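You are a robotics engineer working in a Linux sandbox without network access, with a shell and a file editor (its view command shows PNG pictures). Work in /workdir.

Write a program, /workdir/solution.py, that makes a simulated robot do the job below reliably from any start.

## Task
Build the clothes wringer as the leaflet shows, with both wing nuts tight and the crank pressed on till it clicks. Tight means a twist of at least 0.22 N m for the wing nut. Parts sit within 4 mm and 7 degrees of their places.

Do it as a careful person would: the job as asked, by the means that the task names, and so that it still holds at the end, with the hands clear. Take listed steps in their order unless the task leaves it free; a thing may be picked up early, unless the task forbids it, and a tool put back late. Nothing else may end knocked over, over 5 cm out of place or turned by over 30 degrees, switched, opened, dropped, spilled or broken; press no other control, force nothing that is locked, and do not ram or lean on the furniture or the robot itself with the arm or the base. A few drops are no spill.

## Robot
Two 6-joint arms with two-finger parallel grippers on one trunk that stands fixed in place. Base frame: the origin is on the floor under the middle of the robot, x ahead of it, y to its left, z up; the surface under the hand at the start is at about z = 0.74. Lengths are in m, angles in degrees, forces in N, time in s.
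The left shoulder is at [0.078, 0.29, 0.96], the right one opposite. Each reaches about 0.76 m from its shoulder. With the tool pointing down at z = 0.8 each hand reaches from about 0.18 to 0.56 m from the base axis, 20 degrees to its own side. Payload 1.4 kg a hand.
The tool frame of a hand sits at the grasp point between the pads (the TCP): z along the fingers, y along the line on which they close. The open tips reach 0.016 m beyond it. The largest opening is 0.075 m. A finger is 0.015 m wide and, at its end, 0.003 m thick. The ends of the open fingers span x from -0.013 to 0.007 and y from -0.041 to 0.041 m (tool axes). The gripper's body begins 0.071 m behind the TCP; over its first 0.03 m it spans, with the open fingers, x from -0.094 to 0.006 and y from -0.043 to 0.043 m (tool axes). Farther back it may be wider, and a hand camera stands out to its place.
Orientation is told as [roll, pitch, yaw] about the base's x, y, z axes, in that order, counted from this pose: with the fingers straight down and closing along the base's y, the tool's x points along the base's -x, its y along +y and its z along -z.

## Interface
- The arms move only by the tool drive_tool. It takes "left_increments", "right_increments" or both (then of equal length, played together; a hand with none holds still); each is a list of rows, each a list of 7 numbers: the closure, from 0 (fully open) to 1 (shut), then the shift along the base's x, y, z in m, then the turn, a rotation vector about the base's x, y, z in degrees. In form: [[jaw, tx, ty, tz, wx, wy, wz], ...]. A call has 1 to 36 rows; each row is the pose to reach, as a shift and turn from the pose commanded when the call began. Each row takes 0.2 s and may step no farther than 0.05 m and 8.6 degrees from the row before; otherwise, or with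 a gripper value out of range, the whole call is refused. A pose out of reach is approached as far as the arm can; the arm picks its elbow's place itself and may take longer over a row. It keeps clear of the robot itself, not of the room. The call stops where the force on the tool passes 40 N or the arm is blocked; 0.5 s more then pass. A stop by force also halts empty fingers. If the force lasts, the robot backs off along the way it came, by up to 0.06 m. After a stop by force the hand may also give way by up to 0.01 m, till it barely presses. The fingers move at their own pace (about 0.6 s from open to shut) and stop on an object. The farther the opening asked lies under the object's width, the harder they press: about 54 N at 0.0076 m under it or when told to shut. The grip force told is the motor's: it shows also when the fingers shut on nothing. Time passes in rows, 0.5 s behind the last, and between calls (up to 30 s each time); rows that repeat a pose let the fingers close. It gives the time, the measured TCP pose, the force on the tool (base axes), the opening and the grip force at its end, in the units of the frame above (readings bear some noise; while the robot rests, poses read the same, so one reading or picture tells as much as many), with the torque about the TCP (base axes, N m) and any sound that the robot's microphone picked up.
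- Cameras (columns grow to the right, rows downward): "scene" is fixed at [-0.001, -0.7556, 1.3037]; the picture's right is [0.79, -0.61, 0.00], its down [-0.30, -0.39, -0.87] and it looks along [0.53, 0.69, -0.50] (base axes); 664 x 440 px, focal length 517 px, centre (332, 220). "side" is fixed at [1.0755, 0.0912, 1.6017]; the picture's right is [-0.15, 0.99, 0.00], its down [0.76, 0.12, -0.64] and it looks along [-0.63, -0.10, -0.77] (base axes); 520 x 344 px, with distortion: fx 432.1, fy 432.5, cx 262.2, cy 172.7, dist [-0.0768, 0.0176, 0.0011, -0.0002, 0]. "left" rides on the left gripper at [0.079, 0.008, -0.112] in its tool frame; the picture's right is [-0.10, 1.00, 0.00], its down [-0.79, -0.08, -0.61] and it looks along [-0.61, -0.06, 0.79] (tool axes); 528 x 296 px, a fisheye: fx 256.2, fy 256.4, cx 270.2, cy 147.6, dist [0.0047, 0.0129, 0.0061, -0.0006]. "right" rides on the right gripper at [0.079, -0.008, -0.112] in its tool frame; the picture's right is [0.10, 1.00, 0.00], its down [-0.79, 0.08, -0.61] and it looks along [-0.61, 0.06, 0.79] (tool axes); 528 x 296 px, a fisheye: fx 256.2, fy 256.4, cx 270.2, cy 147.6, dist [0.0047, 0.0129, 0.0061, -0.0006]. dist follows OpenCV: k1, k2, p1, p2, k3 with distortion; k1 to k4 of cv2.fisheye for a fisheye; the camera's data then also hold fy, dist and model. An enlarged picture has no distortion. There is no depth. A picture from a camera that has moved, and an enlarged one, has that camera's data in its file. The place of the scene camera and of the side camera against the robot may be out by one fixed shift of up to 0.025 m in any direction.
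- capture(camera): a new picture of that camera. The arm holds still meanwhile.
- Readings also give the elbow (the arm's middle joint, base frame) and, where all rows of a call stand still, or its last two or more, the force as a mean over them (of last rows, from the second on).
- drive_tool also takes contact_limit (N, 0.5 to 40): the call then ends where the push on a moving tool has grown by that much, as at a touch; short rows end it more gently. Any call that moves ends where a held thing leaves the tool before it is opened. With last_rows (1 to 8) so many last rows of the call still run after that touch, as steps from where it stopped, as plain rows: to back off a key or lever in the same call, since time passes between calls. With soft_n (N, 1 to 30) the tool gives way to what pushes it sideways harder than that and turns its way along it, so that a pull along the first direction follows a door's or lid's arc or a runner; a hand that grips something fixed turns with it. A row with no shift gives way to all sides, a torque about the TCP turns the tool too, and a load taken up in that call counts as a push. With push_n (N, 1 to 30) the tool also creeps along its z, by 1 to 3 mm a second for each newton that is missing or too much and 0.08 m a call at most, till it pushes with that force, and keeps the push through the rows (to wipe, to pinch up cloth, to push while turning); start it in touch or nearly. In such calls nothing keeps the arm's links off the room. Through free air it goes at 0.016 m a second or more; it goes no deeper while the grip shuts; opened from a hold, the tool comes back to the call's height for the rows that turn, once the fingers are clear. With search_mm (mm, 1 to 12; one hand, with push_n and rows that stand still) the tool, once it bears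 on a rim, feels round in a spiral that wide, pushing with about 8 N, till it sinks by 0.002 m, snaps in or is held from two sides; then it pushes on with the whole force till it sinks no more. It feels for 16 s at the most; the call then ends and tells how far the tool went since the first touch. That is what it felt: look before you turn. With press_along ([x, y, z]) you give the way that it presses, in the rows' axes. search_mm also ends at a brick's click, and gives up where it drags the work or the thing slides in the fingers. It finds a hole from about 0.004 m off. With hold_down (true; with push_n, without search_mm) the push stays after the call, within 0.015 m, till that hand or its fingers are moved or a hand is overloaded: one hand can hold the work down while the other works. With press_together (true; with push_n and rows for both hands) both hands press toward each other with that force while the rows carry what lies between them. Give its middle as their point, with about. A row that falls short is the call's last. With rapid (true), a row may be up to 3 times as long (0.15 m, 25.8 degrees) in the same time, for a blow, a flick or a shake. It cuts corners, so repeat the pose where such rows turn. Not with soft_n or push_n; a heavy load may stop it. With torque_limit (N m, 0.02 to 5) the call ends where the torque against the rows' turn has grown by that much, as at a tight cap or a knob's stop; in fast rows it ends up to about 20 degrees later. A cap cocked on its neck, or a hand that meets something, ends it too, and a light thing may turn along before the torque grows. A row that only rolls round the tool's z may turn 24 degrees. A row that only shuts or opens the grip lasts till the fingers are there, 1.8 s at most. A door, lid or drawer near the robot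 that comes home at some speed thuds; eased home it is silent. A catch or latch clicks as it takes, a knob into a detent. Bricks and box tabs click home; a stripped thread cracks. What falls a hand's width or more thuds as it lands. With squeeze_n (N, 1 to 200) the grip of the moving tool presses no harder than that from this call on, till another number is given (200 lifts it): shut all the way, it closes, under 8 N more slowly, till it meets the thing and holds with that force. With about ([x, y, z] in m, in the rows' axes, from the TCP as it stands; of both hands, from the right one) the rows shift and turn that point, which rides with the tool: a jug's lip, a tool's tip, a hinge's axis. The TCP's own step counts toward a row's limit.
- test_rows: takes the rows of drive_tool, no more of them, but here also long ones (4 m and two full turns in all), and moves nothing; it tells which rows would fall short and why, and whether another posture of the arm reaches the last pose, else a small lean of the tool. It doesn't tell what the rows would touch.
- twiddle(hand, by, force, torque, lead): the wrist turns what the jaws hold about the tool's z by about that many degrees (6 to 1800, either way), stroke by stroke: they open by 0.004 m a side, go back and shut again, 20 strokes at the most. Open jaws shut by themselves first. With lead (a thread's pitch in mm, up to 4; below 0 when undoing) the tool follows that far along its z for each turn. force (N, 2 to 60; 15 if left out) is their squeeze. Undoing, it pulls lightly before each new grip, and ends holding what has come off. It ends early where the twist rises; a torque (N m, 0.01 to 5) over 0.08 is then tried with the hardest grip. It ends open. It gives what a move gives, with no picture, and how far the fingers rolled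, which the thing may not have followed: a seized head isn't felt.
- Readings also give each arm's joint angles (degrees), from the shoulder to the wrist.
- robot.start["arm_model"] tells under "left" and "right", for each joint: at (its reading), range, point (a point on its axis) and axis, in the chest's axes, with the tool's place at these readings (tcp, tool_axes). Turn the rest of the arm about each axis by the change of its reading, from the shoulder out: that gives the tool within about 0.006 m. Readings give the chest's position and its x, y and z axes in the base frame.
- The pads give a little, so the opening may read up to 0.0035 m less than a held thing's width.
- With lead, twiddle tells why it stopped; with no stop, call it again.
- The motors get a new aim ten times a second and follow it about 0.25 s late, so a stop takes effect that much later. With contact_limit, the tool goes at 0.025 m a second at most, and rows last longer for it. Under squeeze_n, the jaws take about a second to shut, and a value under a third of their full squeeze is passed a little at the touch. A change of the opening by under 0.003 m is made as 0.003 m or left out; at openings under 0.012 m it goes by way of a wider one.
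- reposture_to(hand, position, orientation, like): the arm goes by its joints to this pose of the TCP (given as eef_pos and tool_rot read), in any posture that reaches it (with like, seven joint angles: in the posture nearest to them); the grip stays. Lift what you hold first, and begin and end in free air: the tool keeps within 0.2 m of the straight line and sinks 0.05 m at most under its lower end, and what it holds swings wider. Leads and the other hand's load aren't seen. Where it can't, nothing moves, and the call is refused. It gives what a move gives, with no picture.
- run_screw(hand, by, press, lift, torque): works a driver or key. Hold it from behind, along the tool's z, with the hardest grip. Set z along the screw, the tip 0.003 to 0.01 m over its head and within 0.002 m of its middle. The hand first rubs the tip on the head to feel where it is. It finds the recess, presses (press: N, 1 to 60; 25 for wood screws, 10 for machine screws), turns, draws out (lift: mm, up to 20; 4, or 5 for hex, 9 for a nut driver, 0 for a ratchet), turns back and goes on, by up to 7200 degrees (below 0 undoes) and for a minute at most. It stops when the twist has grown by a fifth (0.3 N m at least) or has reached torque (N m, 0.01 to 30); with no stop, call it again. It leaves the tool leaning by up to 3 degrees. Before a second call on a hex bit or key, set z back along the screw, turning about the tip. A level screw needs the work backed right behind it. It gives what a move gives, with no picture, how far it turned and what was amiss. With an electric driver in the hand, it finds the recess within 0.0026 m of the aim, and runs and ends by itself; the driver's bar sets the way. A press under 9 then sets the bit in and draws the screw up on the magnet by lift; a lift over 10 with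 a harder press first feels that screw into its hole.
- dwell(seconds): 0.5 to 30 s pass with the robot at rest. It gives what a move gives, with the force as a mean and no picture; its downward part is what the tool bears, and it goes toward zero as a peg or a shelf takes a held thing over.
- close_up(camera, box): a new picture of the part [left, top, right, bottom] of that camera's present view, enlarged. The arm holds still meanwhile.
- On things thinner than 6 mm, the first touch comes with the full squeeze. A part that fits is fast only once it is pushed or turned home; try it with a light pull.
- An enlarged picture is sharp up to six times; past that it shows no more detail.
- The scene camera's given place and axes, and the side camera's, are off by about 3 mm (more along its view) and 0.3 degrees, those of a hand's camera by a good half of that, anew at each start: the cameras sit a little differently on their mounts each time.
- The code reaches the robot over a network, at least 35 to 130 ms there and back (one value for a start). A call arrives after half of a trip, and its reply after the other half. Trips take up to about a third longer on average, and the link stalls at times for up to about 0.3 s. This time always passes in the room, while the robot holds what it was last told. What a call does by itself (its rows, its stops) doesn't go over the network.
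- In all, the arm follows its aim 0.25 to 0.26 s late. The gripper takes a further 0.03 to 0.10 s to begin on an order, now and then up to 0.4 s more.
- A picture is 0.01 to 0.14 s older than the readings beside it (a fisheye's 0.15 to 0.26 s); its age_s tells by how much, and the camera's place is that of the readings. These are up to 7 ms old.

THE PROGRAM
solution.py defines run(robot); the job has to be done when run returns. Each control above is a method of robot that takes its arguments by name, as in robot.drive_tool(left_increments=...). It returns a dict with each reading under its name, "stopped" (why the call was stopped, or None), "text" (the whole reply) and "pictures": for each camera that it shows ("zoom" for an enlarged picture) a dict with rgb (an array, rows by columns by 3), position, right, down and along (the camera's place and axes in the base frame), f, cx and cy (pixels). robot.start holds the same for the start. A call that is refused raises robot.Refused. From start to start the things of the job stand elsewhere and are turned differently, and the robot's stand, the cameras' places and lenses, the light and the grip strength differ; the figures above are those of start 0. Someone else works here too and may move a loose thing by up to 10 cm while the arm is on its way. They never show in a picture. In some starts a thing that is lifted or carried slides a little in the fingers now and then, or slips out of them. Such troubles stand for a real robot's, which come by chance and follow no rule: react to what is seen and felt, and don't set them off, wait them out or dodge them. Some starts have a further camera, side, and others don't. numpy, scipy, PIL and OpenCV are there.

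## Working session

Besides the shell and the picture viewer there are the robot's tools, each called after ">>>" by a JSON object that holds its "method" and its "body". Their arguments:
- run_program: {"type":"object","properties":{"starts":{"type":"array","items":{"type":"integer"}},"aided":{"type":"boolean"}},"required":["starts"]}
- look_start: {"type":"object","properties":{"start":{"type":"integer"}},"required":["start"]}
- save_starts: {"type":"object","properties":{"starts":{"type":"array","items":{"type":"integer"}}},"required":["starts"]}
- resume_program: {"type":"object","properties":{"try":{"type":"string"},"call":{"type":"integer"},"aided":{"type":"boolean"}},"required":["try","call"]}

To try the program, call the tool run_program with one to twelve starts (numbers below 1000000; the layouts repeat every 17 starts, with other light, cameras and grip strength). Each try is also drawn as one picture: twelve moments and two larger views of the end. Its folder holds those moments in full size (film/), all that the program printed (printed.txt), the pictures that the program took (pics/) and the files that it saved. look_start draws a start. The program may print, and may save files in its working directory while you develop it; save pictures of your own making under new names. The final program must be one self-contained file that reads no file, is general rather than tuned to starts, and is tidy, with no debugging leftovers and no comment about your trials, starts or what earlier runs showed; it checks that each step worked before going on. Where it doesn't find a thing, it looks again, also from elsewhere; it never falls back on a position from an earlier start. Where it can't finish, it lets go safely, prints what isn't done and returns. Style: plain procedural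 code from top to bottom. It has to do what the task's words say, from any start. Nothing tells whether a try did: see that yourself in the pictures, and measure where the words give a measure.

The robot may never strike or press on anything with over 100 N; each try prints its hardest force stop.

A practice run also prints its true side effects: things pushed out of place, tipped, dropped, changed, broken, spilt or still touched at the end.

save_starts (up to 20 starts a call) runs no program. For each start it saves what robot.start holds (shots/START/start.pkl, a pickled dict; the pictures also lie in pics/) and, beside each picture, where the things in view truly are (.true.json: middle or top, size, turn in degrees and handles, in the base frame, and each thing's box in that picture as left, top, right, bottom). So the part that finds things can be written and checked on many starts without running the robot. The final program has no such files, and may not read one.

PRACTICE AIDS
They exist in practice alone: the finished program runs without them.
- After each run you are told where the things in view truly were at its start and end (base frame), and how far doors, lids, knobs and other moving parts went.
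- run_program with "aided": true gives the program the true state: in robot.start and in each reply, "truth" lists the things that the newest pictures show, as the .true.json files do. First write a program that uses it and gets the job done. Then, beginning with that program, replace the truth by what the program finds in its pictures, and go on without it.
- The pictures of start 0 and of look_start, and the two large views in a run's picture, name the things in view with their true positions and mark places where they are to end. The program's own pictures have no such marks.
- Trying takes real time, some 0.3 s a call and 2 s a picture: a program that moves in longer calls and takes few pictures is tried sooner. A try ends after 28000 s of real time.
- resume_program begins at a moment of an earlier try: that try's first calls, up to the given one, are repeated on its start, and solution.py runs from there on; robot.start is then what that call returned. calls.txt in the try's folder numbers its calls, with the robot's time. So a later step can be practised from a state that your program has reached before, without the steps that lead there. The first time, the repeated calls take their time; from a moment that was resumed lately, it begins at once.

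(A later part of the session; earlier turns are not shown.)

```bash
cd /workdir; cat src/75_grips.py src/80_seats.py
```

```text
# ---------------------------------------------------------------- choosing grips
# A grip is the tool's pose in the part's frame. Grips and the postures that they ask for are given
# costs, which grow as reach, room or hold get scarce and are infinite where these are lacking.

PAD_SPOT, TIP_SPOT = np.array([(-1, 0, 7), (1.5, 0, 11.5)]) * MM
PAD = np.array([(x, 0, z) for z in np.arange(15, -10, -2) for x in np.arange(5.5, 0.9 * (z - 16), -2)]) * MM
SLACK = 3 * MM
STROKE = 80


def pinches(kind):
    """The ways to pinch a part, in mm: the closing axis, the width, the points between the pads and a cost."""
    spokes = [rot(Y, angle) @ X for angle in range(0, 180, 15)]
    if 'bearing' in kind:
        height = {'bottom bearing': 20, 'tall bearing': 45, 'pinned bearing': 18}[kind]
        levels = [level for level in (3, 8, 14, 22, 31, 37, 42) if level <= height] + [height - 2] * (height < 25)
        return [(Y, 27, block((-11, -4, 4, 11), (0,), levels), 0), (X, 37.8, block((0,), (-11.6, 11.6), levels[::2]), 2)]
    if 'roller' in kind:
        return [(spoke, 44, block((0,), (-20, 0, 20), (0,)) + out * np.cross(spoke, Y), 0) for spoke in spokes for out in (-4, 4)]
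    if kind == 'spring':
        return [(rot(X, 90) @ spoke, 16.6, block((0,), (0,), (4, 10, 20.6, 26.6)), 0) for spoke in spokes]
    if kind in PLANKS:
        width, thickness = (56, 12) if kind == 'bridge' else (46, 10)
        inward, middle = width / 2 - 13, (thickness / 2,)
        return [(X, width, block((0,), (-132, -120, -90, -60, -30, 0, 30, 60, 90, 120, 132), (thickness - 3,)), 0),
                (Z, thickness, block((-inward, inward), (-80, -40, 0, 40, 80), middle), 0),
                (Z, thickness, block((-17, -13, 13, 17), (-131, -125, 125, 131), middle), 0)]
    if kind == 'wing nut':
        return [(X, 35.5, block((0,), (0,), (13, 16)), 0), (Y, 4, block((-13.5, 13.5), (0,), (15, 18)), 0.5),
                (Y, 15.6, block((0,), (0,), (6, 9)), 0.5)]
    if kind == 'crank':
        return ([(spoke, 21.2, block((0,), (-28, -40), (-54.5,)), spoke[0] ** 2) for spoke in spokes]
                + [(spoke, 21.4, block((0,), (4, 9), (0,)), 0) for spoke in spokes[::2]]
                + [(Y, 5.7, block((0,), (-2.8,), (-22, -30)), 0), (X, 21, block((0,), (-2.8,), (-18, -30)), 0)])
    return [(X, 0.8, block((-49.6, 49.6), (-60, -40, -20, 0, 20, 40, 60), (13, 16)), 0)]


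@cache
def grips_of(kind):
    """All grips on a kind of part, with their widths and costs."""
    model = MODELS[kind]
    solid = make_model([corners / MM for corners in model.pieces], 9)
    rows = []
    for axis, width, points, cost in pinches(kind):
        first = unit(np.cross(axis, Y if abs(axis[1]) < 0.5 and kind != 'spring' else Z))
        rotations = [rot(axis, angle) @ np.column_stack([np.cross(side * axis, first), side * axis, first])
                     for side in (1, -1) for angle in range(0, 360, 10)]
        spots = [PAD_SPOT] + (kind in ('wing nut', 'spring')) * [TIP_SPOT]
        poses = np.array([pose(point * MM - rotation @ spot, rotation) for spot in spots for point in points for rotation in rotations])
        touch = np.minimum(*(distances(solid, apply(poses, PAD + side * (width / 2 - 0.4) * MM * Y), MM) < 0.3 * MM
                             for side in (1, -1)))
        area = 4 * touch.sum(1) + 1e-9
        middle = apply(inverse(poses), model.centre[None])[:, 0] - 4 * touch @ PAD / area[:, None]
        costs = cost + 50 / area + (np.linalg.norm(middle, axis=1) / (0.02 if 'roller' in kind else 0.08)) ** 2
        free = clearance(gripper(width * MM + 2 * SLACK), poses, [(solid, np.eye(4))], SLACK) > SLACK - MM
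        rows += [(place, width * MM, cost) for place, cost, good in zip(poses, costs, free & (area > 25)) if good]
    return SimpleNamespace(**dict(zip(('poses', 'widths', 'costs'), map(np.array, zip(*rows)))))


def some_of(grips, index):
    return SimpleNamespace(poses=grips.poses[index], widths=grips.widths[index], costs=grips.costs[index])


def grip_on(thing):
    """The present grip on a held part, as a set of one."""
    return SimpleNamespace(poses=inverse(thing.pose)[None], widths=np.array([thing.width]), costs=np.zeros(1))


def symmetries(kind):
    """The motions that leave a part the same as far as its use goes."""
    if kind in ('crank', 'grey roller'):
        ends = [np.eye(4)]
    else:
        ends = [np.eye(4), turn(X if kind == 'spring' else Z, 180)]
    if 'roller' in kind or kind == 'spring':
        spins = [turn(Z if kind == 'spring' else Y, angle) for angle in range(0, 360, 15)]
    elif kind == 'wing nut':
        spins = [turn(Z, angle) for angle in range(0, 180, 10)]
    else:
        spins = [np.eye(4), turn(X, 180)] if kind == 'tall bearing' else [np.eye(4)]
    middle = pose(MODELS[kind].centre * Z * (kind != 'crank'))
    return np.array([middle @ end @ spin @ inverse(middle) for end in ends for spin in spins])


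def reach_costs(arm, tools, motions=()):
    """What it costs the arm to reach the tool poses, and these after each of the motions."""
    room = np.min([leeway(postures_for(arm, motion @ tools)) for motion in [np.eye(4), *motions]], axis=0)
    return np.where(room > 2, 8 / (room.clip(2) + 1), np.inf)


def room_costs(tools, widths, obstacles, floor):
    """What the gripper's nearness to the obstacles and the floor costs, with its jaws a little wider than the widths."""
    _, some, back = np.unique(np.column_stack([np.round(tools.reshape(-1, 16), 4) + 0.0, widths]), axis=0,
                              return_index=True, return_inverse=True)
    tools, widths, room = tools[some], widths[some], np.zeros(len(some))
    for width in np.unique(widths):
        index = np.flatnonzero(widths == width)
        parts = gripper(width + 2 * SLACK)
        room[index] = np.minimum(2 * (height_of(parts[:2], tools[index]) - floor) + MM,
                                 (height_of(parts[2:], tools[index]) - cell.table - BOARD) / 2)
        for movers, share, least in ((parts[:2], 1, 0), (parts[2:], 0.5, 4 * MM), (gripper(width)[:2], 1, 0)):
            index = index[room[index] > 0]
            room[index] = np.minimum(room[index], share * (clearance(movers, tools[index], obstacles, 8 * MM / share + least) - least))
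    return np.where(room > 0, 6 * MM / (room.clip(0) + MM), np.inf)[back.ravel()]


def costs_at(arm, grips, places, obstacles, floor, motions=(), extra=0.0):
    """The costs of the grips (rows) on a part at each of the places (columns).

    Without motions to make there, the hand comes along its own axis and leaves upward. Poses that were tried in vain cost more.
    """
    tools = (places[None] @ grips.poses[:, None]).reshape(-1, 4, 4)
    costs = reach_costs(arm, tools, motions or (pose(-0.045 * tools[:, :3, 2]), pose(0.04 * Z)))
    costs += (extra + np.zeros((len(grips.poses), len(places)))).ravel()
    index = np.flatnonzero(costs < np.inf)
    costs[index] += room_costs(tools[index], np.repeat(grips.widths, len(places))[index], obstacles, floor)
    index = np.flatnonzero(costs < costs.min(initial=np.inf) + 12)
    wrists = link_poses(arm, postures_for(arm, tools[index]))[4]
    costs[index] += np.interp(clearance([(WRIST, np.eye(4))], wrists, obstacles), (0, 2 * MM, 0.012), (1e6, 3, 0))
    costs[costs > 1e3] = np.inf
    for tried in arm.tried:
        costs[index] += 2 * (np.linalg.norm((tools[index] - tried)[:, :3] * (1, 1, 1, 15), axis=(1, 2)) < 0.6)
    return costs.reshape(len(grips.poses), len(places))


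def obstacles_for(thing):
    return bodies_of(other for other in cell.things if other is not thing and other.holder not in cell.arms) + cell.fixtures


def floor_under(model, place):
    return np.clip(apply(place, model.corners)[:, 2].min(), cell.table, cell.table + BOARD)


def pick_costs(arm, thing, grips):
    place = place_of(thing)
    return grips.costs + costs_at(arm, grips, place[None], obstacles_for(thing), floor_under(thing.model, place))[:, 0]


def seat_costs(arm, thing, grips, seat):
    """For each grip, the least cost of bringing the part to its seat, its pose there and the height at which to let go.

    A nut's cost is the highest along its first stroke.
    """
    options = [(seat.place @ lean @ symmetry, cost, height) for lean, cost, height in seat.releases for symmetry in symmetries(thing.kind)]
    goals, extras, heights = map(np.array, zip(*options))
    costs = np.full((len(grips.poses), len(options)), np.inf)
    way = cell.frame.pose[:3, :3] @ seat.way
    for height in np.unique(heights):
        columns = np.flatnonzero(heights == height)
        rows = np.flatnonzero(costs.min(1) > extras[columns].min() + 2)
        costs[np.ix_(rows, columns)] = costs_at(
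            arm, some_of(grips, rows), shifted(cell.frame.pose @ goals[columns], -height * way), obstacles_for(thing),
            cell.table, [pose(-way * (seat.mouth + 0.015 - height))], extras[columns])
    if thing.kind == 'wing nut':
        costs = np.max([np.roll(costs, angle // 10, axis=1) for angle in range(0, STROKE + 1, 10)], axis=0)
    return costs.min(1), goals[costs.argmin(1)], heights[costs.argmin(1)]


def likely(costs, count):
    """The indices of up to so many of the cheaper entries, varied but with the very cheapest."""
    order = np.argsort(costs)
    order = order[costs[order] < min(costs.min() + 3, 1e3)]
    return order[np.unique((np.linspace(0, 1, count) ** 1.5 * (len(order) - 1)).astype(int))] if len(order) else order


def stages(thing):
    """The poses in which a small part can be set down on the parts board, where it has most room."""
    boards = [other for other in cell.things if other.kind == 'parts board']
    if thing.kind not in SMALL_PARTS or not boards:
        return np.zeros((0, 4, 4))
    spots = apply(boards[0].pose, block((-0.033, -0.015, 0.005, 0.03), np.arange(-0.135, 0.14, 0.015), (BOARD,)))
    room = np.min([distances(model, apply(inverse(place), spots + 0.01 * Z), 0.09) for model, place in parts_known(but=thing)], axis=0)
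    rests = turned([UPRIGHT] + (thing.kind == 'wing nut') * NUT_ON_ITS_SIDE, 0, 360, 30)
    places = []
    while room.max() > 0.028 and len(places) < 4 * len(rests):
        spot = spots[room.argmax()]
        places += [resting(thing.kind, rest, spot, cell.table + BOARD) for rest in rests]
        room[np.linalg.norm(spots - spot, axis=1) < 0.05] = 0
    return np.array(places).reshape(-1, 4, 4)


def meeting_places(thing):
    """The poses in free air in which a part can go from one hand to the other."""
    rolls = range(0, 360, 45) if thing.kind == 'crank' or thing.kind in SMALL_PARTS else (0, 45, -45)
    places = np.array([pose(point, rotation) @ pose(-thing.model.centre)
                       for point in block((0.3, 0.38), (-0.1, 0, 0.1), (cell.table + 0.15, cell.table + 0.27))
                       for rotation in turned([rot(Y, roll) for roll in rolls], 0, 360, 30)])
    return places[clearance([(thing.model, np.eye(4))], places, obstacles_for(thing), 0.04) > 0.035]


def onward_costs(thing, seat):
    """For each arm, what each grip on the part costs from when it is taken until the part is in its seat.

    An arm that can't reach the seat of a large part may still hold the part while the other takes a better grip.
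    """
    grips = grips_of(thing.kind)
    onward = {arm.name: grips.costs + seat_costs(arm, thing, grips, seat)[0] for arm in cell.arms}
    for arm in cell.arms:
        if thing.kind in LARGE_PARTS and onward[arm.name].min() == np.inf:
            index = likely(grips.costs, 40)
            onward[arm.name][index] = grips.costs[index] + ways_by_hand(arm, thing, some_of(grips, index), onward)[0]
    return onward


def ways_by_stage(arm, thing, grips, onward):
    """For each grip, the least cost of setting the part down and taking it anew, and where to do so."""
    places, obstacles, floor = stages(thing), obstacles_for(thing), cell.table + BOARD
    after = np.full(len(places), np.inf)
    for taker in cell.arms if len(places) else ():
        index = likely(onward[taker.name], 150)
        costs = costs_at(taker, some_of(grips_of(thing.kind), index), places, obstacles, floor)
        after = np.vstack([after, costs + onward[taker.name][index, None]]).min(0)
    if not (after < np.inf).any():
        return np.full(len(grips.poses), np.inf), None
    costs = costs_at(arm, grips, places, obstacles, floor, extra=after + 2.5)
    return costs.min(1), places[costs.argmin(1)]


def ways_by_hand(arm, thing, grips, onward):
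    """For each grip, the least cost of passing the part to the other hand, where to do so and that hand's grip."""
    taker, places, obstacles = other_arm(arm), meeting_places(thing), obstacles_for(thing)
    index = likely(onward[taker.name], 60)
    if not len(index):
        return np.full(len(grips.poses), np.inf), None, None
    takes = some_of(grips_of(thing.kind), index)
    given = costs_at(arm, grips, places, obstacles, cell.table + 0.02, extra=5 * (places[:, 2, 3] - cell.table))
    taken = costs_at(taker, takes, places, obstacles, cell.table + 0.02) + onward[taker.name][index, None]
    costs, choices = [], []
    for grip, width, give in zip(grips.poses, grips.widths, given):
        giver = [(model, grip @ pose(-back * Z) @ offset) for model, offset in gripper(width + 0.012) for back in (0, 0.035)]
        room = np.min([clearance(gripper(takes.widths.max() + 0.016), takes.poses @ pose(-back * Z), giver, 0.03)
                       for back in (0, 0.025, 0.05)], axis=0)
        total = give + taken + np.where(room > 5 * MM, 0.03 / room.clip(MM), np.inf)[:, None]
        for _ in range(8):
            j, k = np.unravel_index(total.argmin(), total.shape)
            if total[j, k] == np.inf or arms_pass(arm, places[k] @ grip, places[k] @ takes.poses[j]):
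                break
            total[np.linalg.norm(takes.poses[:, :3, :3] - takes.poses[j, :3, :3], axis=(1, 2)) < 0.5, k] = np.inf
        else:
            total[j, k] = np.inf
        costs.append(total[j, k] + (1 if thing.kind in LARGE_PARTS else 5))
        choices.append((j, k))
    return np.array(costs), places[[k for _, k in choices]], [some_of(takes, [j]) for j, _ in choices]


def arms_pass(arm, tool, other_tool):
    """Whether the wrists and forearms stay clear while the other hand comes along its axis to its pose."""
    ours = arm_bodies(arm, tool, 0.03)
    for back in (0, 0.05):
        theirs = arm_bodies(other_arm(arm), other_tool @ pose(-back * Z), 0.03)
        if min(clearance(a[4:], np.eye(4)[None], b, 0.02)[0] for a, b in ((ours, theirs), (theirs, ours))) < 0.015:
            return False
    return True


def choose_pick(things, seat):
    """The arm, the part and the grip with which the seat is filled at the least cost."""
    options = []
    for thing in things:
        grips, onward = grips_of(thing.kind), onward_costs(thing, seat)
        for arm in cell.arms:
            picks = pick_costs(arm, thing, grips)
            total = picks + onward[arm.name] - grips.costs
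            index = likely(picks, 150)
            if len(index) and total.min() > picks.min() + 6:
                total[index] = np.minimum(total[index], picks[index] + ways_by_stage(arm, thing, some_of(grips, index), onward)[0])
            index = likely(picks, 30)
            if len(index) and total.min() > picks.min() + (5 if thing.kind in LARGE_PARTS else 14):
                total[index] = np.minimum(total[index], picks[index] + ways_by_hand(arm, thing, some_of(grips, index), onward)[0])
            total = np.minimum(total, picks + 100)
            options.append((total.min(), thing, arm, total.argmin()))
    cost, thing, arm, index = min(options, key=lambda option: option[0])
    if cost == np.inf:
        raise RuntimeError(f'no grip on the {seat.kind} is in reach')
    return arm, thing, some_of(grips, [index])


# ---------------------------------------------------------------- where the parts belong, in the frame's axes

def make_seat(kind, point, mouth, heights, cost=0.0, way=-Z, sites=((0, 0, 0),), aim=(1.2, 0.5)):
    """A part's place, given in mm. Coming along the way, the part meets its guides at the mouth's distance from there.

    It may be let go at the heights, each mm of which has a cost; a release is (lean, cost, height). The sites are the points of the part that
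    have to be brought within the aim, across and along the rollers.
    """
    releases = [(np.eye(4), cost * height, height * MM) for height in heights]
    return SimpleNamespace(kind=kind, place=pose(np.array(point) * MM), mouth=mouth * MM, way=way, releases=releases,
                           sites=np.array(sites) * MM, aim=np.array(aim) * MM, part=None, done=False)


def pan_seat():
    seat = make_seat('drip pan', (0, 0, 12.5), 5, (1,), sites=((-50, 95, 0), (-50, -95, 0)), aim=(1.8, 1.8))
    seat.releases += [(about(pose(-0.05 * X), turn(Y, -lean)), lean / 10, MM) for lean in (10, 20, 30)]
    return seat


def board_seat(x):
    seat = make_seat('feed board', (x, 0, 97), 14.5, (1, 4, 7, 9), 0.2, sites=((0, 126, 0), (0, -126, 0)), aim=(1, 1))
    seat.releases += [(turn(Y, side * lean), cost, 9 * MM) for side in (1, -1) for lean, cost in ((6, 3.2), (12, 6))]
    return seat


def leaflet_seats():
    """The seats in the order of the leaflet's steps."""
    ends = (126, -126)
    holes = [(0, y, 0) for y in ends]
    return [
        pan_seat(),
        *(make_seat('bottom bearing', (0, y, 70), 115, range(17, 100, 10), 0.05) for y in ends),
        make_seat('grey roller', (0, 0, 89.2), 108, (1,), sites=holes, aim=(3, 1.5)),
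        *(make_seat('tall bearing', (0, y, 90), 95, range(1, 72, 10), 0.05) for y in ends),
        make_seat('cream roller', (0, 0, 134.2), 63, (1,), sites=holes, aim=(3, 1.5)),
        *(make_seat('pinned bearing', (0, y, 135), 50, (12, 18, 24, 30, 36), 0.05) for y in ends),
        *(make_seat('spring', (0, y, 153), 14, (2, 5, 8, 10), 0.2, aim=(1, 1)) for y in ends),
        make_seat('bridge', (0, 0, 185), 21, (1, 5, 9), 0.2, sites=((-20.7, 126, 0), (20.7, -126, 0)), aim=(0.7, 0.7)),
        *(make_seat('wing nut', (-20.7 * np.sign(y), y, 198), 8, (3.5,), aim=(0.7, 0.7)) for y in ends),
        board_seat(56.5),
        board_seat(-56.5),
        make_seat('crank', (0, -168, 89.2), 23, (6,), way=Y, sites=((0, 18, 0),), aim=(0.8, 0.8)),
    ]
```

```bash
cd /workdir; cat src/85_handling.py src/90_fitting.py
```

```text
# ---------------------------------------------------------------- taking and passing on

def middle_of(thing):
    return apply(place_of(thing), thing.model.centre)


def in_fingers(thing):
    return thing.holder in cell.arms and thing.holder.width > max(thing.width - 5 * MM, 0.6 * MM)


def lose(thing, why):
    """Gives up on a part's pose, to look for the part anew, unless a hand still has it."""
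    if not in_fingers(thing):
        cell.last_seen = middle_of(thing)
        forget(thing)
    raise RuntimeError(f'the {thing.kind} {why}')


def likeness(view, thing, model, place):
    screens = bodies_of(other for other in cell.things if other is not thing)
    return register(view, (model, place), middle_of(thing), spread_of(4 * MM, 3), screens, 2).score


def find_spin(view, thing):
    """Gives a spring the coil whose spin about its axis fits its close views best."""
    thing.spins += [likeness(view, thing, coil, thing.pose) for coil in COILS]
    thing.model = COILS[np.argmax(2 * thing.spins + np.roll(thing.spins, 1) + np.roll(thing.spins, -1))]


def find_side(view, thing):
    """Finds out on which wing a nut rests, or which way up a bottom bearing is; these look much alike."""
    turns = [turn(Z, 38), turn(Z, -38)] if thing.kind == 'wing nut' else [about(pose(thing.model.centre), turn(X, 180))]
    place = max((thing.pose @ motion for motion in turns), key=lambda place: likeness(view, thing, thing.model, place))
    if likeness(view, thing, thing.model, place) > likeness(view, thing, thing.model, thing.pose) + 0.03:
        thing.pose = place


def look_at_grip(arm, thing):
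    """Looks at the part where the fingers are, or are going. Tells whether it is there."""
    if thing.kind in SMALL_PARTS:
        view = snap(arm, middle_of(thing), 0.05)
    else:
        view = snap(arm, apply(true_pose(arm), 0.02 * Z), 0.08 if thing.kind == 'crank' else 0.2)
    if thing.kind == 'spring' and thing.holder is None:
        find_spin(view, thing)
    if thing.kind in ('wing nut', 'bottom bearing') and thing.holder is None:
        find_side(view, thing)
    return observe(view, thing)


def open_jaws(arm, tool, width):
    """Opens the jaws beyond a width, as far as they would have room at a pose."""
    opening = width + 2 * SLACK + MM
    while opening < width + 0.022 and clearance(gripper(opening + 3 * MM), tool[None], surroundings(arm))[0] > 2.5 * MM:
        opening += 3 * MM
    set_jaws(arm, opening)


def way_in(arm, tool):
    """The shift, in tool axes, from which the open hand best comes to a pose: in its fingers' plane, with most room."""
    up = unit(tool[2, :3] * (1, 0, 1))
    shifts = [length * way for length in (0.07, 0.05) for way in (-Z, unit(up - Z), up)]
    merits = []
    for shift in shifts:
        postures = postures_for(arm, tool @ pose(np.outer((1, 0.75, 0.5, 0.25), shift)))
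        room = np.minimum(room_along(arm, postures), (0.01, 0.007, 0.004, 0.003))
        merits.append(room.sum() + MM * min(leeway(postures).min() - 2, 0) - 0.3 * MM * len(merits))
    return shifts[np.argmax(merits)]


def take(arm, thing, grip):
    """Brings the open hand to a grip on a part, looking at the part on the way, and shuts it.

    It stops short if the part turns out to lie so differently that the grip has to be chosen anew. Tells whether it took it.
    """
    def tool(share):
        return place_of(thing) @ grip.poses[0] @ pose(share * back)

    width, back = grip.widths[0], -Z
    arm.tried.append(tool(0))
    open_jaws(arm, tool(0), width)
    back = way_in(arm, tool(0))
    travel(arm, tool(1))
    if thing.holder in cell.arms:
        take_up(thing, 1.5 * MM, 1)
    else:
        take_up(thing, 4 * MM, 3 if thing.kind in SMALL_PARTS else (0.5, 0.5, 1.5))
    for share, pace, leave in ((0.028 / np.linalg.norm(back), 0.012, 0.02), (0, 0.007, 0.012), (0, 0.007, 0.006)):
        aimed = tool(0)
        if not look_at_grip(arm, thing):
            draw_back(arm)
            lose(thing, 'is not where it was')
        length, angle = gap(tool(0), aimed)
        if length > leave or angle > 800 * leave:
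            draw_back(arm)
            return False
        if gap(true_pose(arm), tool(share))[0] > 1.5 * MM:
            glide(arm, tool(share), pace=pace)
    shift, spin = difference(inverse(tool(0)) @ true_pose(arm), np.eye(4))
    set_jaws(arm, 0)
    if not width - 4.5 * MM < arm.width < width + 3 * MM or arm.width < 0.6 * MM:
        found = arm.width
        let_go(arm, found)
        lose(thing, f'was missed by the fingers, which shut to {found / MM:.0f} mm')
    thing.holder, thing.width, thing.borne = arm, width, 0.0
    thing.pose = inverse(grip.poses[0] @ pose(shift * (1, 0, 1), rot(spin * Y)))
    return True


def let_go(arm, width):
    """Opens the jaws and draws back. Jaws that have shut on nothing stay shut, or they might spread inside something."""
    if width > 0.6 * MM:
        open_jaws(arm, true_pose(arm), width)
    draw_back(arm)


def draw_back(arm):
    """Draws the hand back in its fingers' plane, by the roomiest of some straight ways, until it is clear."""
    tool = true_pose(arm)
    back, options = -tool[:3, 2], []
    ways = np.array([back, unit(Z + back), Z, unit(Z - X), unit(back - X), -X])
    ways -= np.outer(ways @ tool[:3, 1], tool[:3, 1])
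    for way in unit(ways[np.linalg.norm(ways, axis=1) > 0.6]):
        run = pose(np.outer(np.arange(0.008, 0.1, 0.008), way)) @ tool
        postures = postures_for(arm, run)
        room = room_along(arm, postures) + MM * leeway(postures).clip(None, 0)
        for count in range(3, len(run) + 1):
            tightness = ((room[:count] - 5 * MM).clip(None, 0) ** 2).sum() / MM
            options.append((tightness + 8 * max(0.013 - room[count - 1], 0) + 2 * MM * count, run[count - 1]))
    glide(arm, min(options, key=lambda option: option[0])[1], pace=0.008)


def check_hold(arm, thing):
    """Makes sure that the part is in the hand, and measures how it sits there. One that can't be made out is laid down."""
    if not in_fingers(thing):
        lose(thing, 'has slipped out of the fingers')
    cell.subject = thing
    for scale in (1, 4):
        set_doubt(SUBJECT_ERRORS, scale ** 2 * spread_of((1.5 * MM, 0.5 * MM, 1.5 * MM), (1, 4, 1), thing.pose[:3, :3].T))
        if look_at_grip(arm, thing):
            return
    put_away(arm, thing)
    lose(thing, 'is not seen in the hand')


def pick_up(arm, thing, grip):
    park(other_arm(arm))
    if take(arm, thing, grip):
        thing.borne, thing.home = WEIGHTS.get(thing.kind, 0.0), place_of(thing)
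        glide(arm, shifted(true_pose(arm), 0.04 * Z), pace=0.012)
        check_hold(arm, thing)


def set_down(arm, thing, place):
    park(other_arm(arm))
    travel(arm, shifted(place @ inverse(thing.pose), 0.02 * Z))
    check_hold(arm, thing)
    glide(arm, shifted(place @ inverse(thing.pose), 0.5 * MM * Z), pace=0.005)
    thing.pose, thing.holder = place, None
    let_go(arm, thing.width)


def put_away(arm, thing):
    """Lays a held part down where it was taken from, or else as it hangs at the nearest free spot of the table."""
    movers, tool = gripper(arm.width + 0.02) + [(thing.model, thing.pose)], true_pose(arm)
    level = tool[2, 3] - height_of(movers, tool[None])[0] + cell.table + BOARD + 3 * MM
    spots = block(np.arange(0.3, 0.65, 0.04), np.arange(-0.56, 0.6, 0.04), (level,))
    tools = np.vstack([pose(spots, rotation) for rotation in turned([tool[:3, :3]], -90, 91, 30)])
    tools = tools[leeway(postures_for(arm, tools)) > 3]
    tools = tools[clearance(movers, tools, surroundings(arm), 0.02) > 0.015]
    homes = shifted(thing.home @ symmetries(thing.kind), MM * Z)
    costs = costs_at(arm, grip_on(thing), homes, obstacles_for(thing), cell.table)[0]
    homes = homes[likely(costs, 2 * (thing.home[2, 3] < cell.table + 0.06))] @ inverse(thing.pose)
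    for goal in [*homes, *sorted(tools, key=lambda goal: np.dot(gap(goal, tool), (1, 0.002)))[:5]]:
        postures = route(arm, goal, 400)
        if postures is not None:
            travel(arm, goal, postures)
            hand_over(thing, None)
            return let_go(arm, thing.width)
    raise RuntimeError(f'there is no place to lay the {thing.kind} down')


def pass_on(arm, thing, place, grip):
    taker, width = other_arm(arm), thing.width
    park(taker)
    travel(arm, place @ inverse(thing.pose))
    check_hold(arm, thing)
    if take(taker, thing, grip):
        thing.borne = WEIGHTS.get(thing.kind, 0.0)
        drive(taker, [taker.command])
        let_go(arm, width)
        park(arm)
        check_hold(taker, thing)


def carry_on(thing, seat):
    """Takes a held part one step nearer to its seat: into it, to the other hand, or down for a better grip."""
    arm, grip = thing.holder, grip_on(thing)
    (direct,), (seat.goal,), (seat.height,) = seat_costs(arm, thing, grip, seat)
    if direct > 6:
        onward = onward_costs(thing, seat)
        (staged,), stage = ways_by_stage(arm, thing, grip, onward)
        (passed,), meeting, takes = ways_by_hand(arm, thing, grip, onward)
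        if passed < min(direct - 2, staged):
            return pass_on(arm, thing, meeting[0], takes[0])
        if staged < direct - 2:
            return set_down(arm, thing, stage[0])
    if direct == np.inf:
        return put_away(arm, thing)
    return insert(arm, thing, seat)


# ---------------------------------------------------------------- fitting parts into their seats

FASTENERS = {'wing nut': 7 * MM, 'crank': 10 * MM}


def site_points(seat, level):
    """The seat's sites with the part at that distance from its place."""
    return apply(cell.frame.pose, apply(seat.place, seat.sites) - level * seat.way)


def across(seat, vectors):
    """The two components, in the frame's axes, that lie across the seat's way."""
    return np.delete(vectors, np.abs(seat.way).argmax(), axis=-1)


def vagueness(seat, spread):
    """How large a spread of a site's place is against the seat's aim."""
    axes = cell.frame.pose[:3, :3]
    return (np.sqrt(across(seat, np.diag(axes.T @ spread[:3, :3] @ axes))) / seat.aim).max()


def post_watcher(arm, thing, seat, level, last):
    """Brings the other hand's camera to where it tells most of how the part lies to its seat.

    That hand keeps out of the way of the working hand, which is bound for its last pose. Tells whether it got there.
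    """
    watcher, points, screens = other_arm(arm), site_points(seat, level), arm_bodies(arm)
    sides = directions((40, 60, 78), 180 - watcher.side * np.arange(-60, 121, 15))
    avoid = [body for tool in (last, last @ pose(-0.06 * Z), shifted(last, 0.06 * Z)) for body in arm_bodies(arm, tool, 0.06)]
    for distance in np.array([0.22, 0.29]) + 0.4 * np.ptp(points[:, 1]):
        costs = np.zeros(len(sides))
        for point in points:
            belief = inverse(doubt_against_frame(thing, point) + spread_of(0.7 * MM, 0.3))
            for number, side in enumerate(sides):
                blur = sum(blur_from(points.mean(0) + distance * side, point, body, screens) for body in (cell.frame, thing))
                costs[number] += 25 * np.log(vagueness(seat, inverse(belief + inverse(blur)))) / len(points)
        if look_from(watcher, points.mean(0), distance, sides, costs, avoid):
            return True
    return False


def measure(cameras, thing, seat, level, radius=0.06):
    """Looks at the frame and the part at the seat's sites. Returns the kinds of those that were seen."""
    points = site_points(seat, level)
    seen = set()
    for camera in cameras:
        eye = apply(true_pose(camera), camera.mount[:3, 3])
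        screens = bodies_of([cell.frame]) + [body for arm in cell.arms for body in arm_bodies(arm)[:3]]
        shown = [point for point in points if in_lens(camera, point)[1]
                 and screened(screens, eye, point + block((-15, 15), (-15, 15), (5, 20)) * MM).mean() < 0.8]
        close = shown and radius < 0.1 and seat.kind != 'drip pan'
        for point, reach in [(point, radius) for point in shown] if close else [(points.mean(0), 0.2)]:
            view = snap(camera, point, reach)
            seen |= {body.kind for body, least in ((cell.frame, 6), (thing, 3)) if observe(view, body, least)}
    return seen


def part_at(seat, level):
    """The pose that is aimed at for the part at that distance from its place."""
    return cell.frame.pose @ shifted(seat.goal, seat.aside - level * seat.way)


def offsets(thing, seat, level):
    """How far the part's sites lie from where they are aimed at for a level, in the frame's axes."""
    symmetry = min(symmetries(thing.kind), key=lambda symmetry: gap(seat.place @ symmetry, seat.goal)[1])
    sites = apply(inverse(symmetry), seat.sites)
    return (apply(place_of(thing), sites) - apply(part_at(seat, level), sites)) @ cell.frame.pose[:3, :3]


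def level_of(thing, seat):
    """How far the part's hindmost site has still to go."""
    return (-offsets(thing, seat, 0) @ seat.way).max()


def line_up(arm, thing, seat, cameras, level):
    for _ in range(6):
        settle(arm, part_at(seat, level) @ inverse(thing.pose), cell.frame.pose[:3, :3] @ seat.way)
        if thing.kind not in measure(cameras, thing, seat, level):
            check_hold(arm, thing)
        if (np.abs(across(seat, offsets(thing, seat, level))) < seat.aim).all():
            break


def ease_in(arm, thing, seat, cameras, level):
    """Moves the part on to a level, a large one with a second push if it lags. Tells whether its guides have taken it."""
    way = cell.frame.pose[:3, :3] @ seat.way
    for _ in range(1 + (thing.kind in LARGE_PARTS and thing.kind != 'crank')):
        drive(arm, [shifted(arm.command, (level_of(thing, seat) - level) * way)] * 3, 0.002)
        measure(cameras, thing, seat, level)
        if level_of(thing, seat) < level + 2 * MM:
            break
    if thing.kind == 'wing nut':
        return start_thread(arm, seat, part_at(seat, seat.height) @ inverse(thing.pose))
    if thing.kind == 'crank':
        return slide_on(arm, thing, seat, cameras)
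    return level_of(thing, seat) < max(seat.mouth - 4 * MM, level + 2 * MM)


def slide_on(arm, crank, seat, cameras):
    """Pushes the held crank lightly along the shaft. Tells whether it got so far that it will hang there."""
    for force in (1.5, 3, 4.5, 6):
        if level_of(crank, seat) < seat.height:
            break
        arm.thrusts = [(crank.pose[:3, 3], force * cell.frame.pose[:3, 1])]
        drive(arm, [arm.command] * 3, 0.003)
        measure(cameras, crank, seat, seat.height)
    relax(arm)
    return level_of(crank, seat) < seat.height + 3 * MM


def insert(arm, thing, seat):
    """Lines the held part up before its seat, eases it in as far as the height of its release and lets go.

    If it lands on its guides instead, it is lifted and tried again, aimed a little aside.
    """
    def tool(level):
        return part_at(seat, level) @ inverse(thing.pose)

    park(other_arm(arm))
    seat.aside, hover, entered = np.zeros(3), seat.mouth + 4 * MM, max(seat.height, seat.mouth - 0.01)
    arm.tried.append(tool(seat.height))
    travel(arm, tool(hover + 0.014))
    check_hold(arm, thing)
    seen = measure([arm], thing, seat, hover + 0.014)
    cameras = [other_arm(arm)] * post_watcher(arm, thing, seat, hover + 0.014, tool(seat.height)) + [arm]
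    for radius in (0.2, 0.06):
        seen |= measure(cameras[:-1], thing, seat, hover + 0.014, radius)
    if 'frame' not in seen:
        raise RuntimeError('the frame is not seen where it was')
    for attempt in range(5):
        line_up(arm, thing, seat, cameras, hover)
        if ease_in(arm, thing, seat, cameras, entered):
            break
        miss = offsets(thing, seat, hover).mean(0) * (1 - np.abs(seat.way))
        seat.aside = rot(seat.way, 120) @ seat.aside if attempt else -seat.aim.mean() * unit(miss)
        glide(arm, shifted(true_pose(arm), -0.015 * cell.frame.pose[:3, :3] @ seat.way), pace=0.005)
        check_hold(arm, thing)
    else:
        raise RuntimeError(f'the {thing.kind} does not go in')
    seat.aside = np.zeros(3)
    if seat.height < entered and thing.kind != 'crank':
        glide(arm, tool(seat.height), pace=0.006)
    if thing.borne > 2:
        thing.borne = 0.0
        drive(arm, [arm.command] * 2, 0.004)
    hand_over(thing, cell.frame)
    if thing.kind in FASTENERS:
        seat.goal = pose(seat.place[:3, 3], thing.pose[:3, :3])
    else:
        thing.pose = seat.goal = min(seat.place @ symmetries(thing.kind), key=lambda place: gap(place, seat.goal)[1])
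    seat.part = thing
    let_go(arm, thing.width)
    check_seat(seat, cameras)


def sits(seat, cameras):
    """Whether the cameras show the part in its seat; a fastener need only be started."""
    thing, rest = seat.part, FASTENERS.get(seat.kind, 0)
    thing.pose = shifted(seat.goal, -rest / 2 * seat.way)
    take_up(thing, 1.5 * MM + np.abs(seat.way) * rest / 3, (1.5, 1.5, 1.5 + 10 * (thing.kind == 'wing nut')))
    seen = thing.kind in measure(cameras, thing, seat, rest / 2)
    upright = 'roller' in thing.kind or rest or abs(thing.pose[2, 2]) > np.cos(np.radians(6))
    shift = apply(thing.pose, thing.model.centre) - apply(seat.goal, thing.model.centre) if not rest else offsets(thing, seat, 0)[0]
    return (seen and upright and -3 * MM < level_of(thing, seat) < rest + 2.5 * MM
            and np.linalg.norm(across(seat, shift)) < 3.8 * MM and np.abs(across(seat, offsets(thing, seat, 0))).max() < 6 * MM)


def check_seat(seat, cameras):
    """Makes sure that the part sits, if need be by looks from elsewhere. If it doesn't, it is a loose part again."""
    def evidence(level):
        thing.pose = shifted(seat.goal, -level * seat.way)
        take_up(thing, 4 * MM, min(8, 0.4 / thing.model.size))
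        return sum(fit_in(view, thing, cell.doubt).evidence for view in views)

    if cameras and sits(seat, cameras):
        return
    thing, points, views = seat.part, site_points(seat, 0), []
    arm = cell.arms[int(seat.place[1, 3] < 0)]
    thing.pose = shifted(seat.goal, -seat.mouth * seat.way)
    park(other_arm(arm))
    for leans, bearing in (((50, 60, 40), 65), ((35, 25, 45), 15)):
        if look_from(arm, points.mean(0), 0.24 + 0.4 * np.ptp(points[:, 1]), directions(leans, 180 - arm.side * (bearing + np.array([0, -20, 20])))):
            views.append(snap(arm, site_points(seat, seat.mouth / 2).mean(0), thing.model.size + seat.mouth / 2 + 0.03))
            observe(views[-1], cell.frame, 6)
            if sits(seat, [arm]):
                return
    evidence(max(np.arange(0, seat.mouth + 0.012, 0.008), key=evidence))
    seat.part = None
    if not sum(observe(view, thing, 8) for view in views):
        lose(thing, 'is not in its seat')
    hand_over(thing, None)
    raise RuntimeError(f'the {thing.kind} sits amiss')
```

```bash
cd /workdir; cat src/88_nuts.py src/89_crank.py src/95_job.py
```

```text
# ---------------------------------------------------------------- turning the wing nuts
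# The studs are out of reach for an upright hand, so a nearly level hand swings about them in quarter turns.
# It holds the nut by the wings' ends and along the wings by turns.

PITCH = MM
TIGHT = 0.37
SWING_OPENING = 0.052


def swing_pose(nut, heading):
    """The tool's pose for holding a nut on its stud, for one heading of the hand or many."""
    return pose(place_of(nut)[:3, 3], rot(Z, heading)) @ tool_pose((2 * MM, 0, 14.5 * MM), 70)


def heading_of(arm):
    along = true_pose(arm)[:3, 2]
    return np.degrees(np.arctan2(along[1], along[0]))


def swing_end(arm, nut):
    """The heading at which the strokes end, so that they lie in the middle of the hand's room."""
    headings = np.arange(-120, 121, 5)
    tools = swing_pose(nut, headings)
    free = reach_costs(arm, tools, [pose(0.03 * Z)]) < 1.5
    free &= clearance(gripper(SWING_OPENING)[2:], tools, surroundings(arm), 0.02) > 0.012
    if free.sum() < 20:
        raise RuntimeError('there is no room to turn the wing nut')
    return max(headings[free].min(), headings[free].mean() - 50)


def swing(arm, nut, heading, **options):
    start = heading_of(arm)
    return work(arm, swing_pose(nut, np.linspace(start, heading, int(abs(heading - start) / 7.2) + 2))[1:], **options)


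def look_at_nut(arm, nut):
    """Measures a nut on its stud, however its wings stand. Tells whether it is there."""
    def evidence(yaw):
        nut.pose = expected @ turn(Z, yaw)
        take_up(nut, 0.4 * MM, (0.5, 0.5, 10))
        return fit_in(view, nut, cell.doubt).evidence

    view, expected = snap(arm, middle_of(nut), 0.045), nut.pose
    observe(view, cell.frame, 6)
    evidence(max(range(-90, 90, 30), key=evidence))
    return observe(view, nut, 0)


def stroke(arm, nut, end):
    """Grips the nut and turns it toward a heading, in small steps once it bears. Tells whether it got tight."""
    set_jaws(arm, 0)
    start, width, bearing = heading_of(arm), arm.width, False
    for _ in range(25):
        if bearing:
            stopped = swing(arm, nut, heading_of(arm) - 7)
        else:
            stopped = swing(arm, nut, end, torque_limit=0.25)
        twist = arm.torque[2] * (not stopped)
        bearing = stopped or twist > 0.15
        if twist > TIGHT or heading_of(arm) < end + 4 or arm.width < width - 1.2 * MM:
            break
    turned_by = heading_of(arm) - start
    nut.pose = shifted(nut.pose @ turn(Z, turned_by), turned_by / 360 * PITCH * Z)
    set_jaws(arm, SWING_OPENING)
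    return twist > TIGHT


def tighten(seat):
    def next_heading():
        return end + 15 + (yaw_of(place_of(nut)) + 3 - end - 15) % 90

    nut, arm = seat.part, cell.arms[int(seat.place[1, 3] < 0)]
    park(other_arm(arm))
    set_jaws(arm, SWING_OPENING)
    end = swing_end(arm, nut)
    travel(arm, shifted(swing_pose(nut, next_heading()), 0.02 * Z))
    look_at_nut(arm, nut)
    glide(arm, swing_pose(nut, next_heading()), pace=0.007)
    for _ in range(45):
        seen = look_at_nut(arm, nut)
        if abs(next_heading() - heading_of(arm)) > 3:
            swing(arm, nut, next_heading())
        if not seen or stroke(arm, nut, end):
            break
        swing(arm, nut, next_heading())
    else:
        seen = False
    tight = seen and look_at_nut(arm, nut) and nut.pose[2, 3] < seat.place[2, 3] + 2 * MM
    let_go(arm, SWING_OPENING)
    if not tight:
        raise RuntimeError('the wing nut is not tight')


def start_thread(arm, seat, tool):
    """Gives the held nut its first quarter turn. Tells whether it then withstands a light pull."""
    work(arm, [about(cell.frame.pose @ seat.place, turn(Z, -angle)) @ tool for angle in np.linspace(0, STROKE, 13)[1:]])
    height = arm.reading[2, 3]
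    drive(arm, [shifted(arm.command, 0.01 * Z)] * 2, 0.004)
    caught = arm.reading[2, 3] < height + 3 * MM
    if caught:
        drive(arm, [shifted(arm.command, -0.008 * Z)], 0.004)
    return caught


# ---------------------------------------------------------------- pressing the crank on
# The right hand's shut fingertips push on the crank's hub while the left hand's hold the frame against them.

FINGERTIPS = np.array([3, 0, 16]) * MM
HUB_BACK = -5.7 * MM * Y
CHEEK = np.array([0, 134.7, 50]) * MM


def find_shaft(seat):
    """Moves the crank's seat onto the grey roller's axis, which has some play in the frame."""
    arm, roller = cell.arms[1], next(thing for thing in cell.things if thing.kind == 'grey roller')
    park(other_arm(arm))
    roller.pose = pose(89.2 * MM * Z)
    take_up(roller, np.array([1.5, 2.5, 0.7]) * MM, (0.2, 0.01, 0.5))
    tip = in_frame(0, -0.155, 0.09)
    for leans, bearings in (((30, 40, 20), (260, 240, 220)), ((70, 60, 50), (220, 200, 240))):
        if look_from(arm, tip, 0.2, directions(leans, bearings)):
            view = snap(arm, tip, 0.06)
            observe(view, cell.frame, 6)
            observe(view, roller)
    seat.place[[0, 2], 3] = apply(roller.pose, -0.168 * Y)[[0, 2]]
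    cell.sounds = ''


def push_pose(arm, point, force):
    """The tool pose, as nearly in line with the force as reach and room allow, with which to push on a point."""
    tools = np.array([tool_pose(point, tilt, yaw_of(cell.frame.pose) - arm.side * yaw, roll) @ pose(-FINGERTIPS)
                      for tilt in range(40, 91, 5) for yaw in range(30, 101, 5) for roll in range(-180, 180, 15)])
    joints = postures_for(arm, tools)
    room = np.minimum.reduce([leeway(joints), leeway(joints + yielding(arm, joints, point, force)),
                              leeway(postures_for(arm, shifted(tools, -0.03 * unit(force))))])
    merits = 40 * tools[:, :3, 2] @ unit(force) - 30 / room.clip(0.1)
    for index in np.argsort(-merits)[:(room > 3).sum()]:
        if room_along(arm, postures_for(arm, shifted(tools[[index]], -0.015 * unit(force))), 0)[0] > 0.009:
            return tools[index]
    raise RuntimeError(f'the {arm.name} hand has no room to push')


def touch(arm, thing, spot, force):
    """Sets the shut fingertips on a spot of the frame or the subject, ready to push with up to that force."""
    def tool(away):
        return pose(apply(place_of(thing), spot) - away * unit(force), rotation) @ pose(-FINGERTIPS)

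    set_jaws(arm, 0)
    rotation = push_pose(arm, apply(place_of(thing), spot), force)[:3, :3]
    travel(arm, tool(0.025))
    for away in (0.012, 0.007, 0.007, 0.007):
        view = snap(arm, apply(place_of(thing), spot), 0.07)
        seen = observe(view, cell.frame, 6)
        if not (seen if thing is cell.frame else observe(view, thing)):
            raise RuntimeError(f'the {thing.kind} is not seen before the fingertips')
        if gap(true_pose(arm), tool(0.007))[0] < 2 * MM:
            break
        settle(arm, tool(away), unit(force), 0.006)
    work(arm, [tool(0)], 0.004)


def push(arm, force):
    arm.thrusts = [(FINGERTIPS, force)]
    return drive(arm, [arm.command] * 3, 0.008)


def clicked():
    return 'snap' in cell.sounds or 'click' in cell.sounds


def press_crank(seat):
    left, right = cell.arms
    way = cell.frame.pose[:3, 1]
    if not clicked():
        touch(left, cell.frame, CHEEK, -16 * way)
        take_up(seat.part, 1.5 * MM, 3)
        touch(right, seat.part, HUB_BACK, 30 * way)
        for arm, force in [(left, -6), (left, -12)] + [(right, force) for force in range(3, 34, 3)]:
            if push(arm, force * way) or clicked() or np.linalg.norm(arm.force) > 33:
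                break
        for arm in (right, left):
            relax(arm)
            glide(arm, shifted(true_pose(arm), 0.03 * arm.side * way), pace=0.008)
    if not clicked():
        raise RuntimeError('the crank did not click')


# ---------------------------------------------------------------- the job

MOST_TROUBLES = 7
MOST_STEPS = 30


def held_things():
    return [thing for arm in cell.arms for thing in held_by(arm)]


def advance(seat):
    """Takes the next step toward filling a seat."""
    if seat.part is not None:
        if seat.kind == 'wing nut':
            tighten(seat)
        if seat.kind == 'crank':
            press_crank(seat)
        seat.done = True
    elif held_things():
        carry_on(held_things()[0], seat)
    elif lacking(seat.kind):
        search(cell.last_seen)
    else:
        if seat.kind == 'crank':
            find_shaft(seat)
        loose = [thing for thing in held_by(None) if thing.kind == seat.kind]
        on_frame = [thing for thing in loose if middle_of(thing)[2] > cell.table + 0.06]
        pick_up(*choose_pick(on_frame or loose, seat))


def recover(seat):
    """After a trouble, finds out how things stand."""
    for arm in cell.arms:
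        relax(arm)
        for thing in held_by(arm):
            check_hold(arm, thing)
        if not held_by(arm):
            let_go(arm, arm.width)
    regain_frame()
    if seat.part is not None:
        check_seat(seat, [])


def fill(seat):
    """Fills a seat step by step, and goes on from where things are if a step goes wrong."""
    troubles, step = 0, advance
    for arm in cell.arms:
        arm.tried = []
    for _ in range(MOST_STEPS):
        try:
            step(seat)
            step = advance
        except (RuntimeError, ValueError, cell.robot.Refused) as trouble:
            print(f'{seat.kind}: {trouble}')
            troubles, step = troubles + 1, recover
        if seat.done or troubles > MOST_TROUBLES:
            break
    if not seat.done:
        raise RuntimeError(f'the {seat.kind} could not be fitted')


def clear_hand(arm):
    relax(arm)
    for thing in held_by(arm):
        put_away(arm, thing)
    park(arm)


def run(robot):
    set_up(robot)
    cell.seats = leaflet_seats()
    try:
        find_frame()
        survey()
        for seat in cell.seats:
            fill(seat)
    except (RuntimeError, ValueError, robot.Refused) as trouble:
        print(f'Giving up: {trouble}')
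    for arm in cell.arms:
        try:
            clear_hand(arm)
        except (RuntimeError, ValueError, robot.Refused) as trouble:
            print(f'The {arm.name} hand is not clear: {trouble}')
    undone = [seat.kind for seat in cell.seats if not seat.done]
    print('Not done: ' + ', '.join(undone) if undone else 'The wringer is built.')
```

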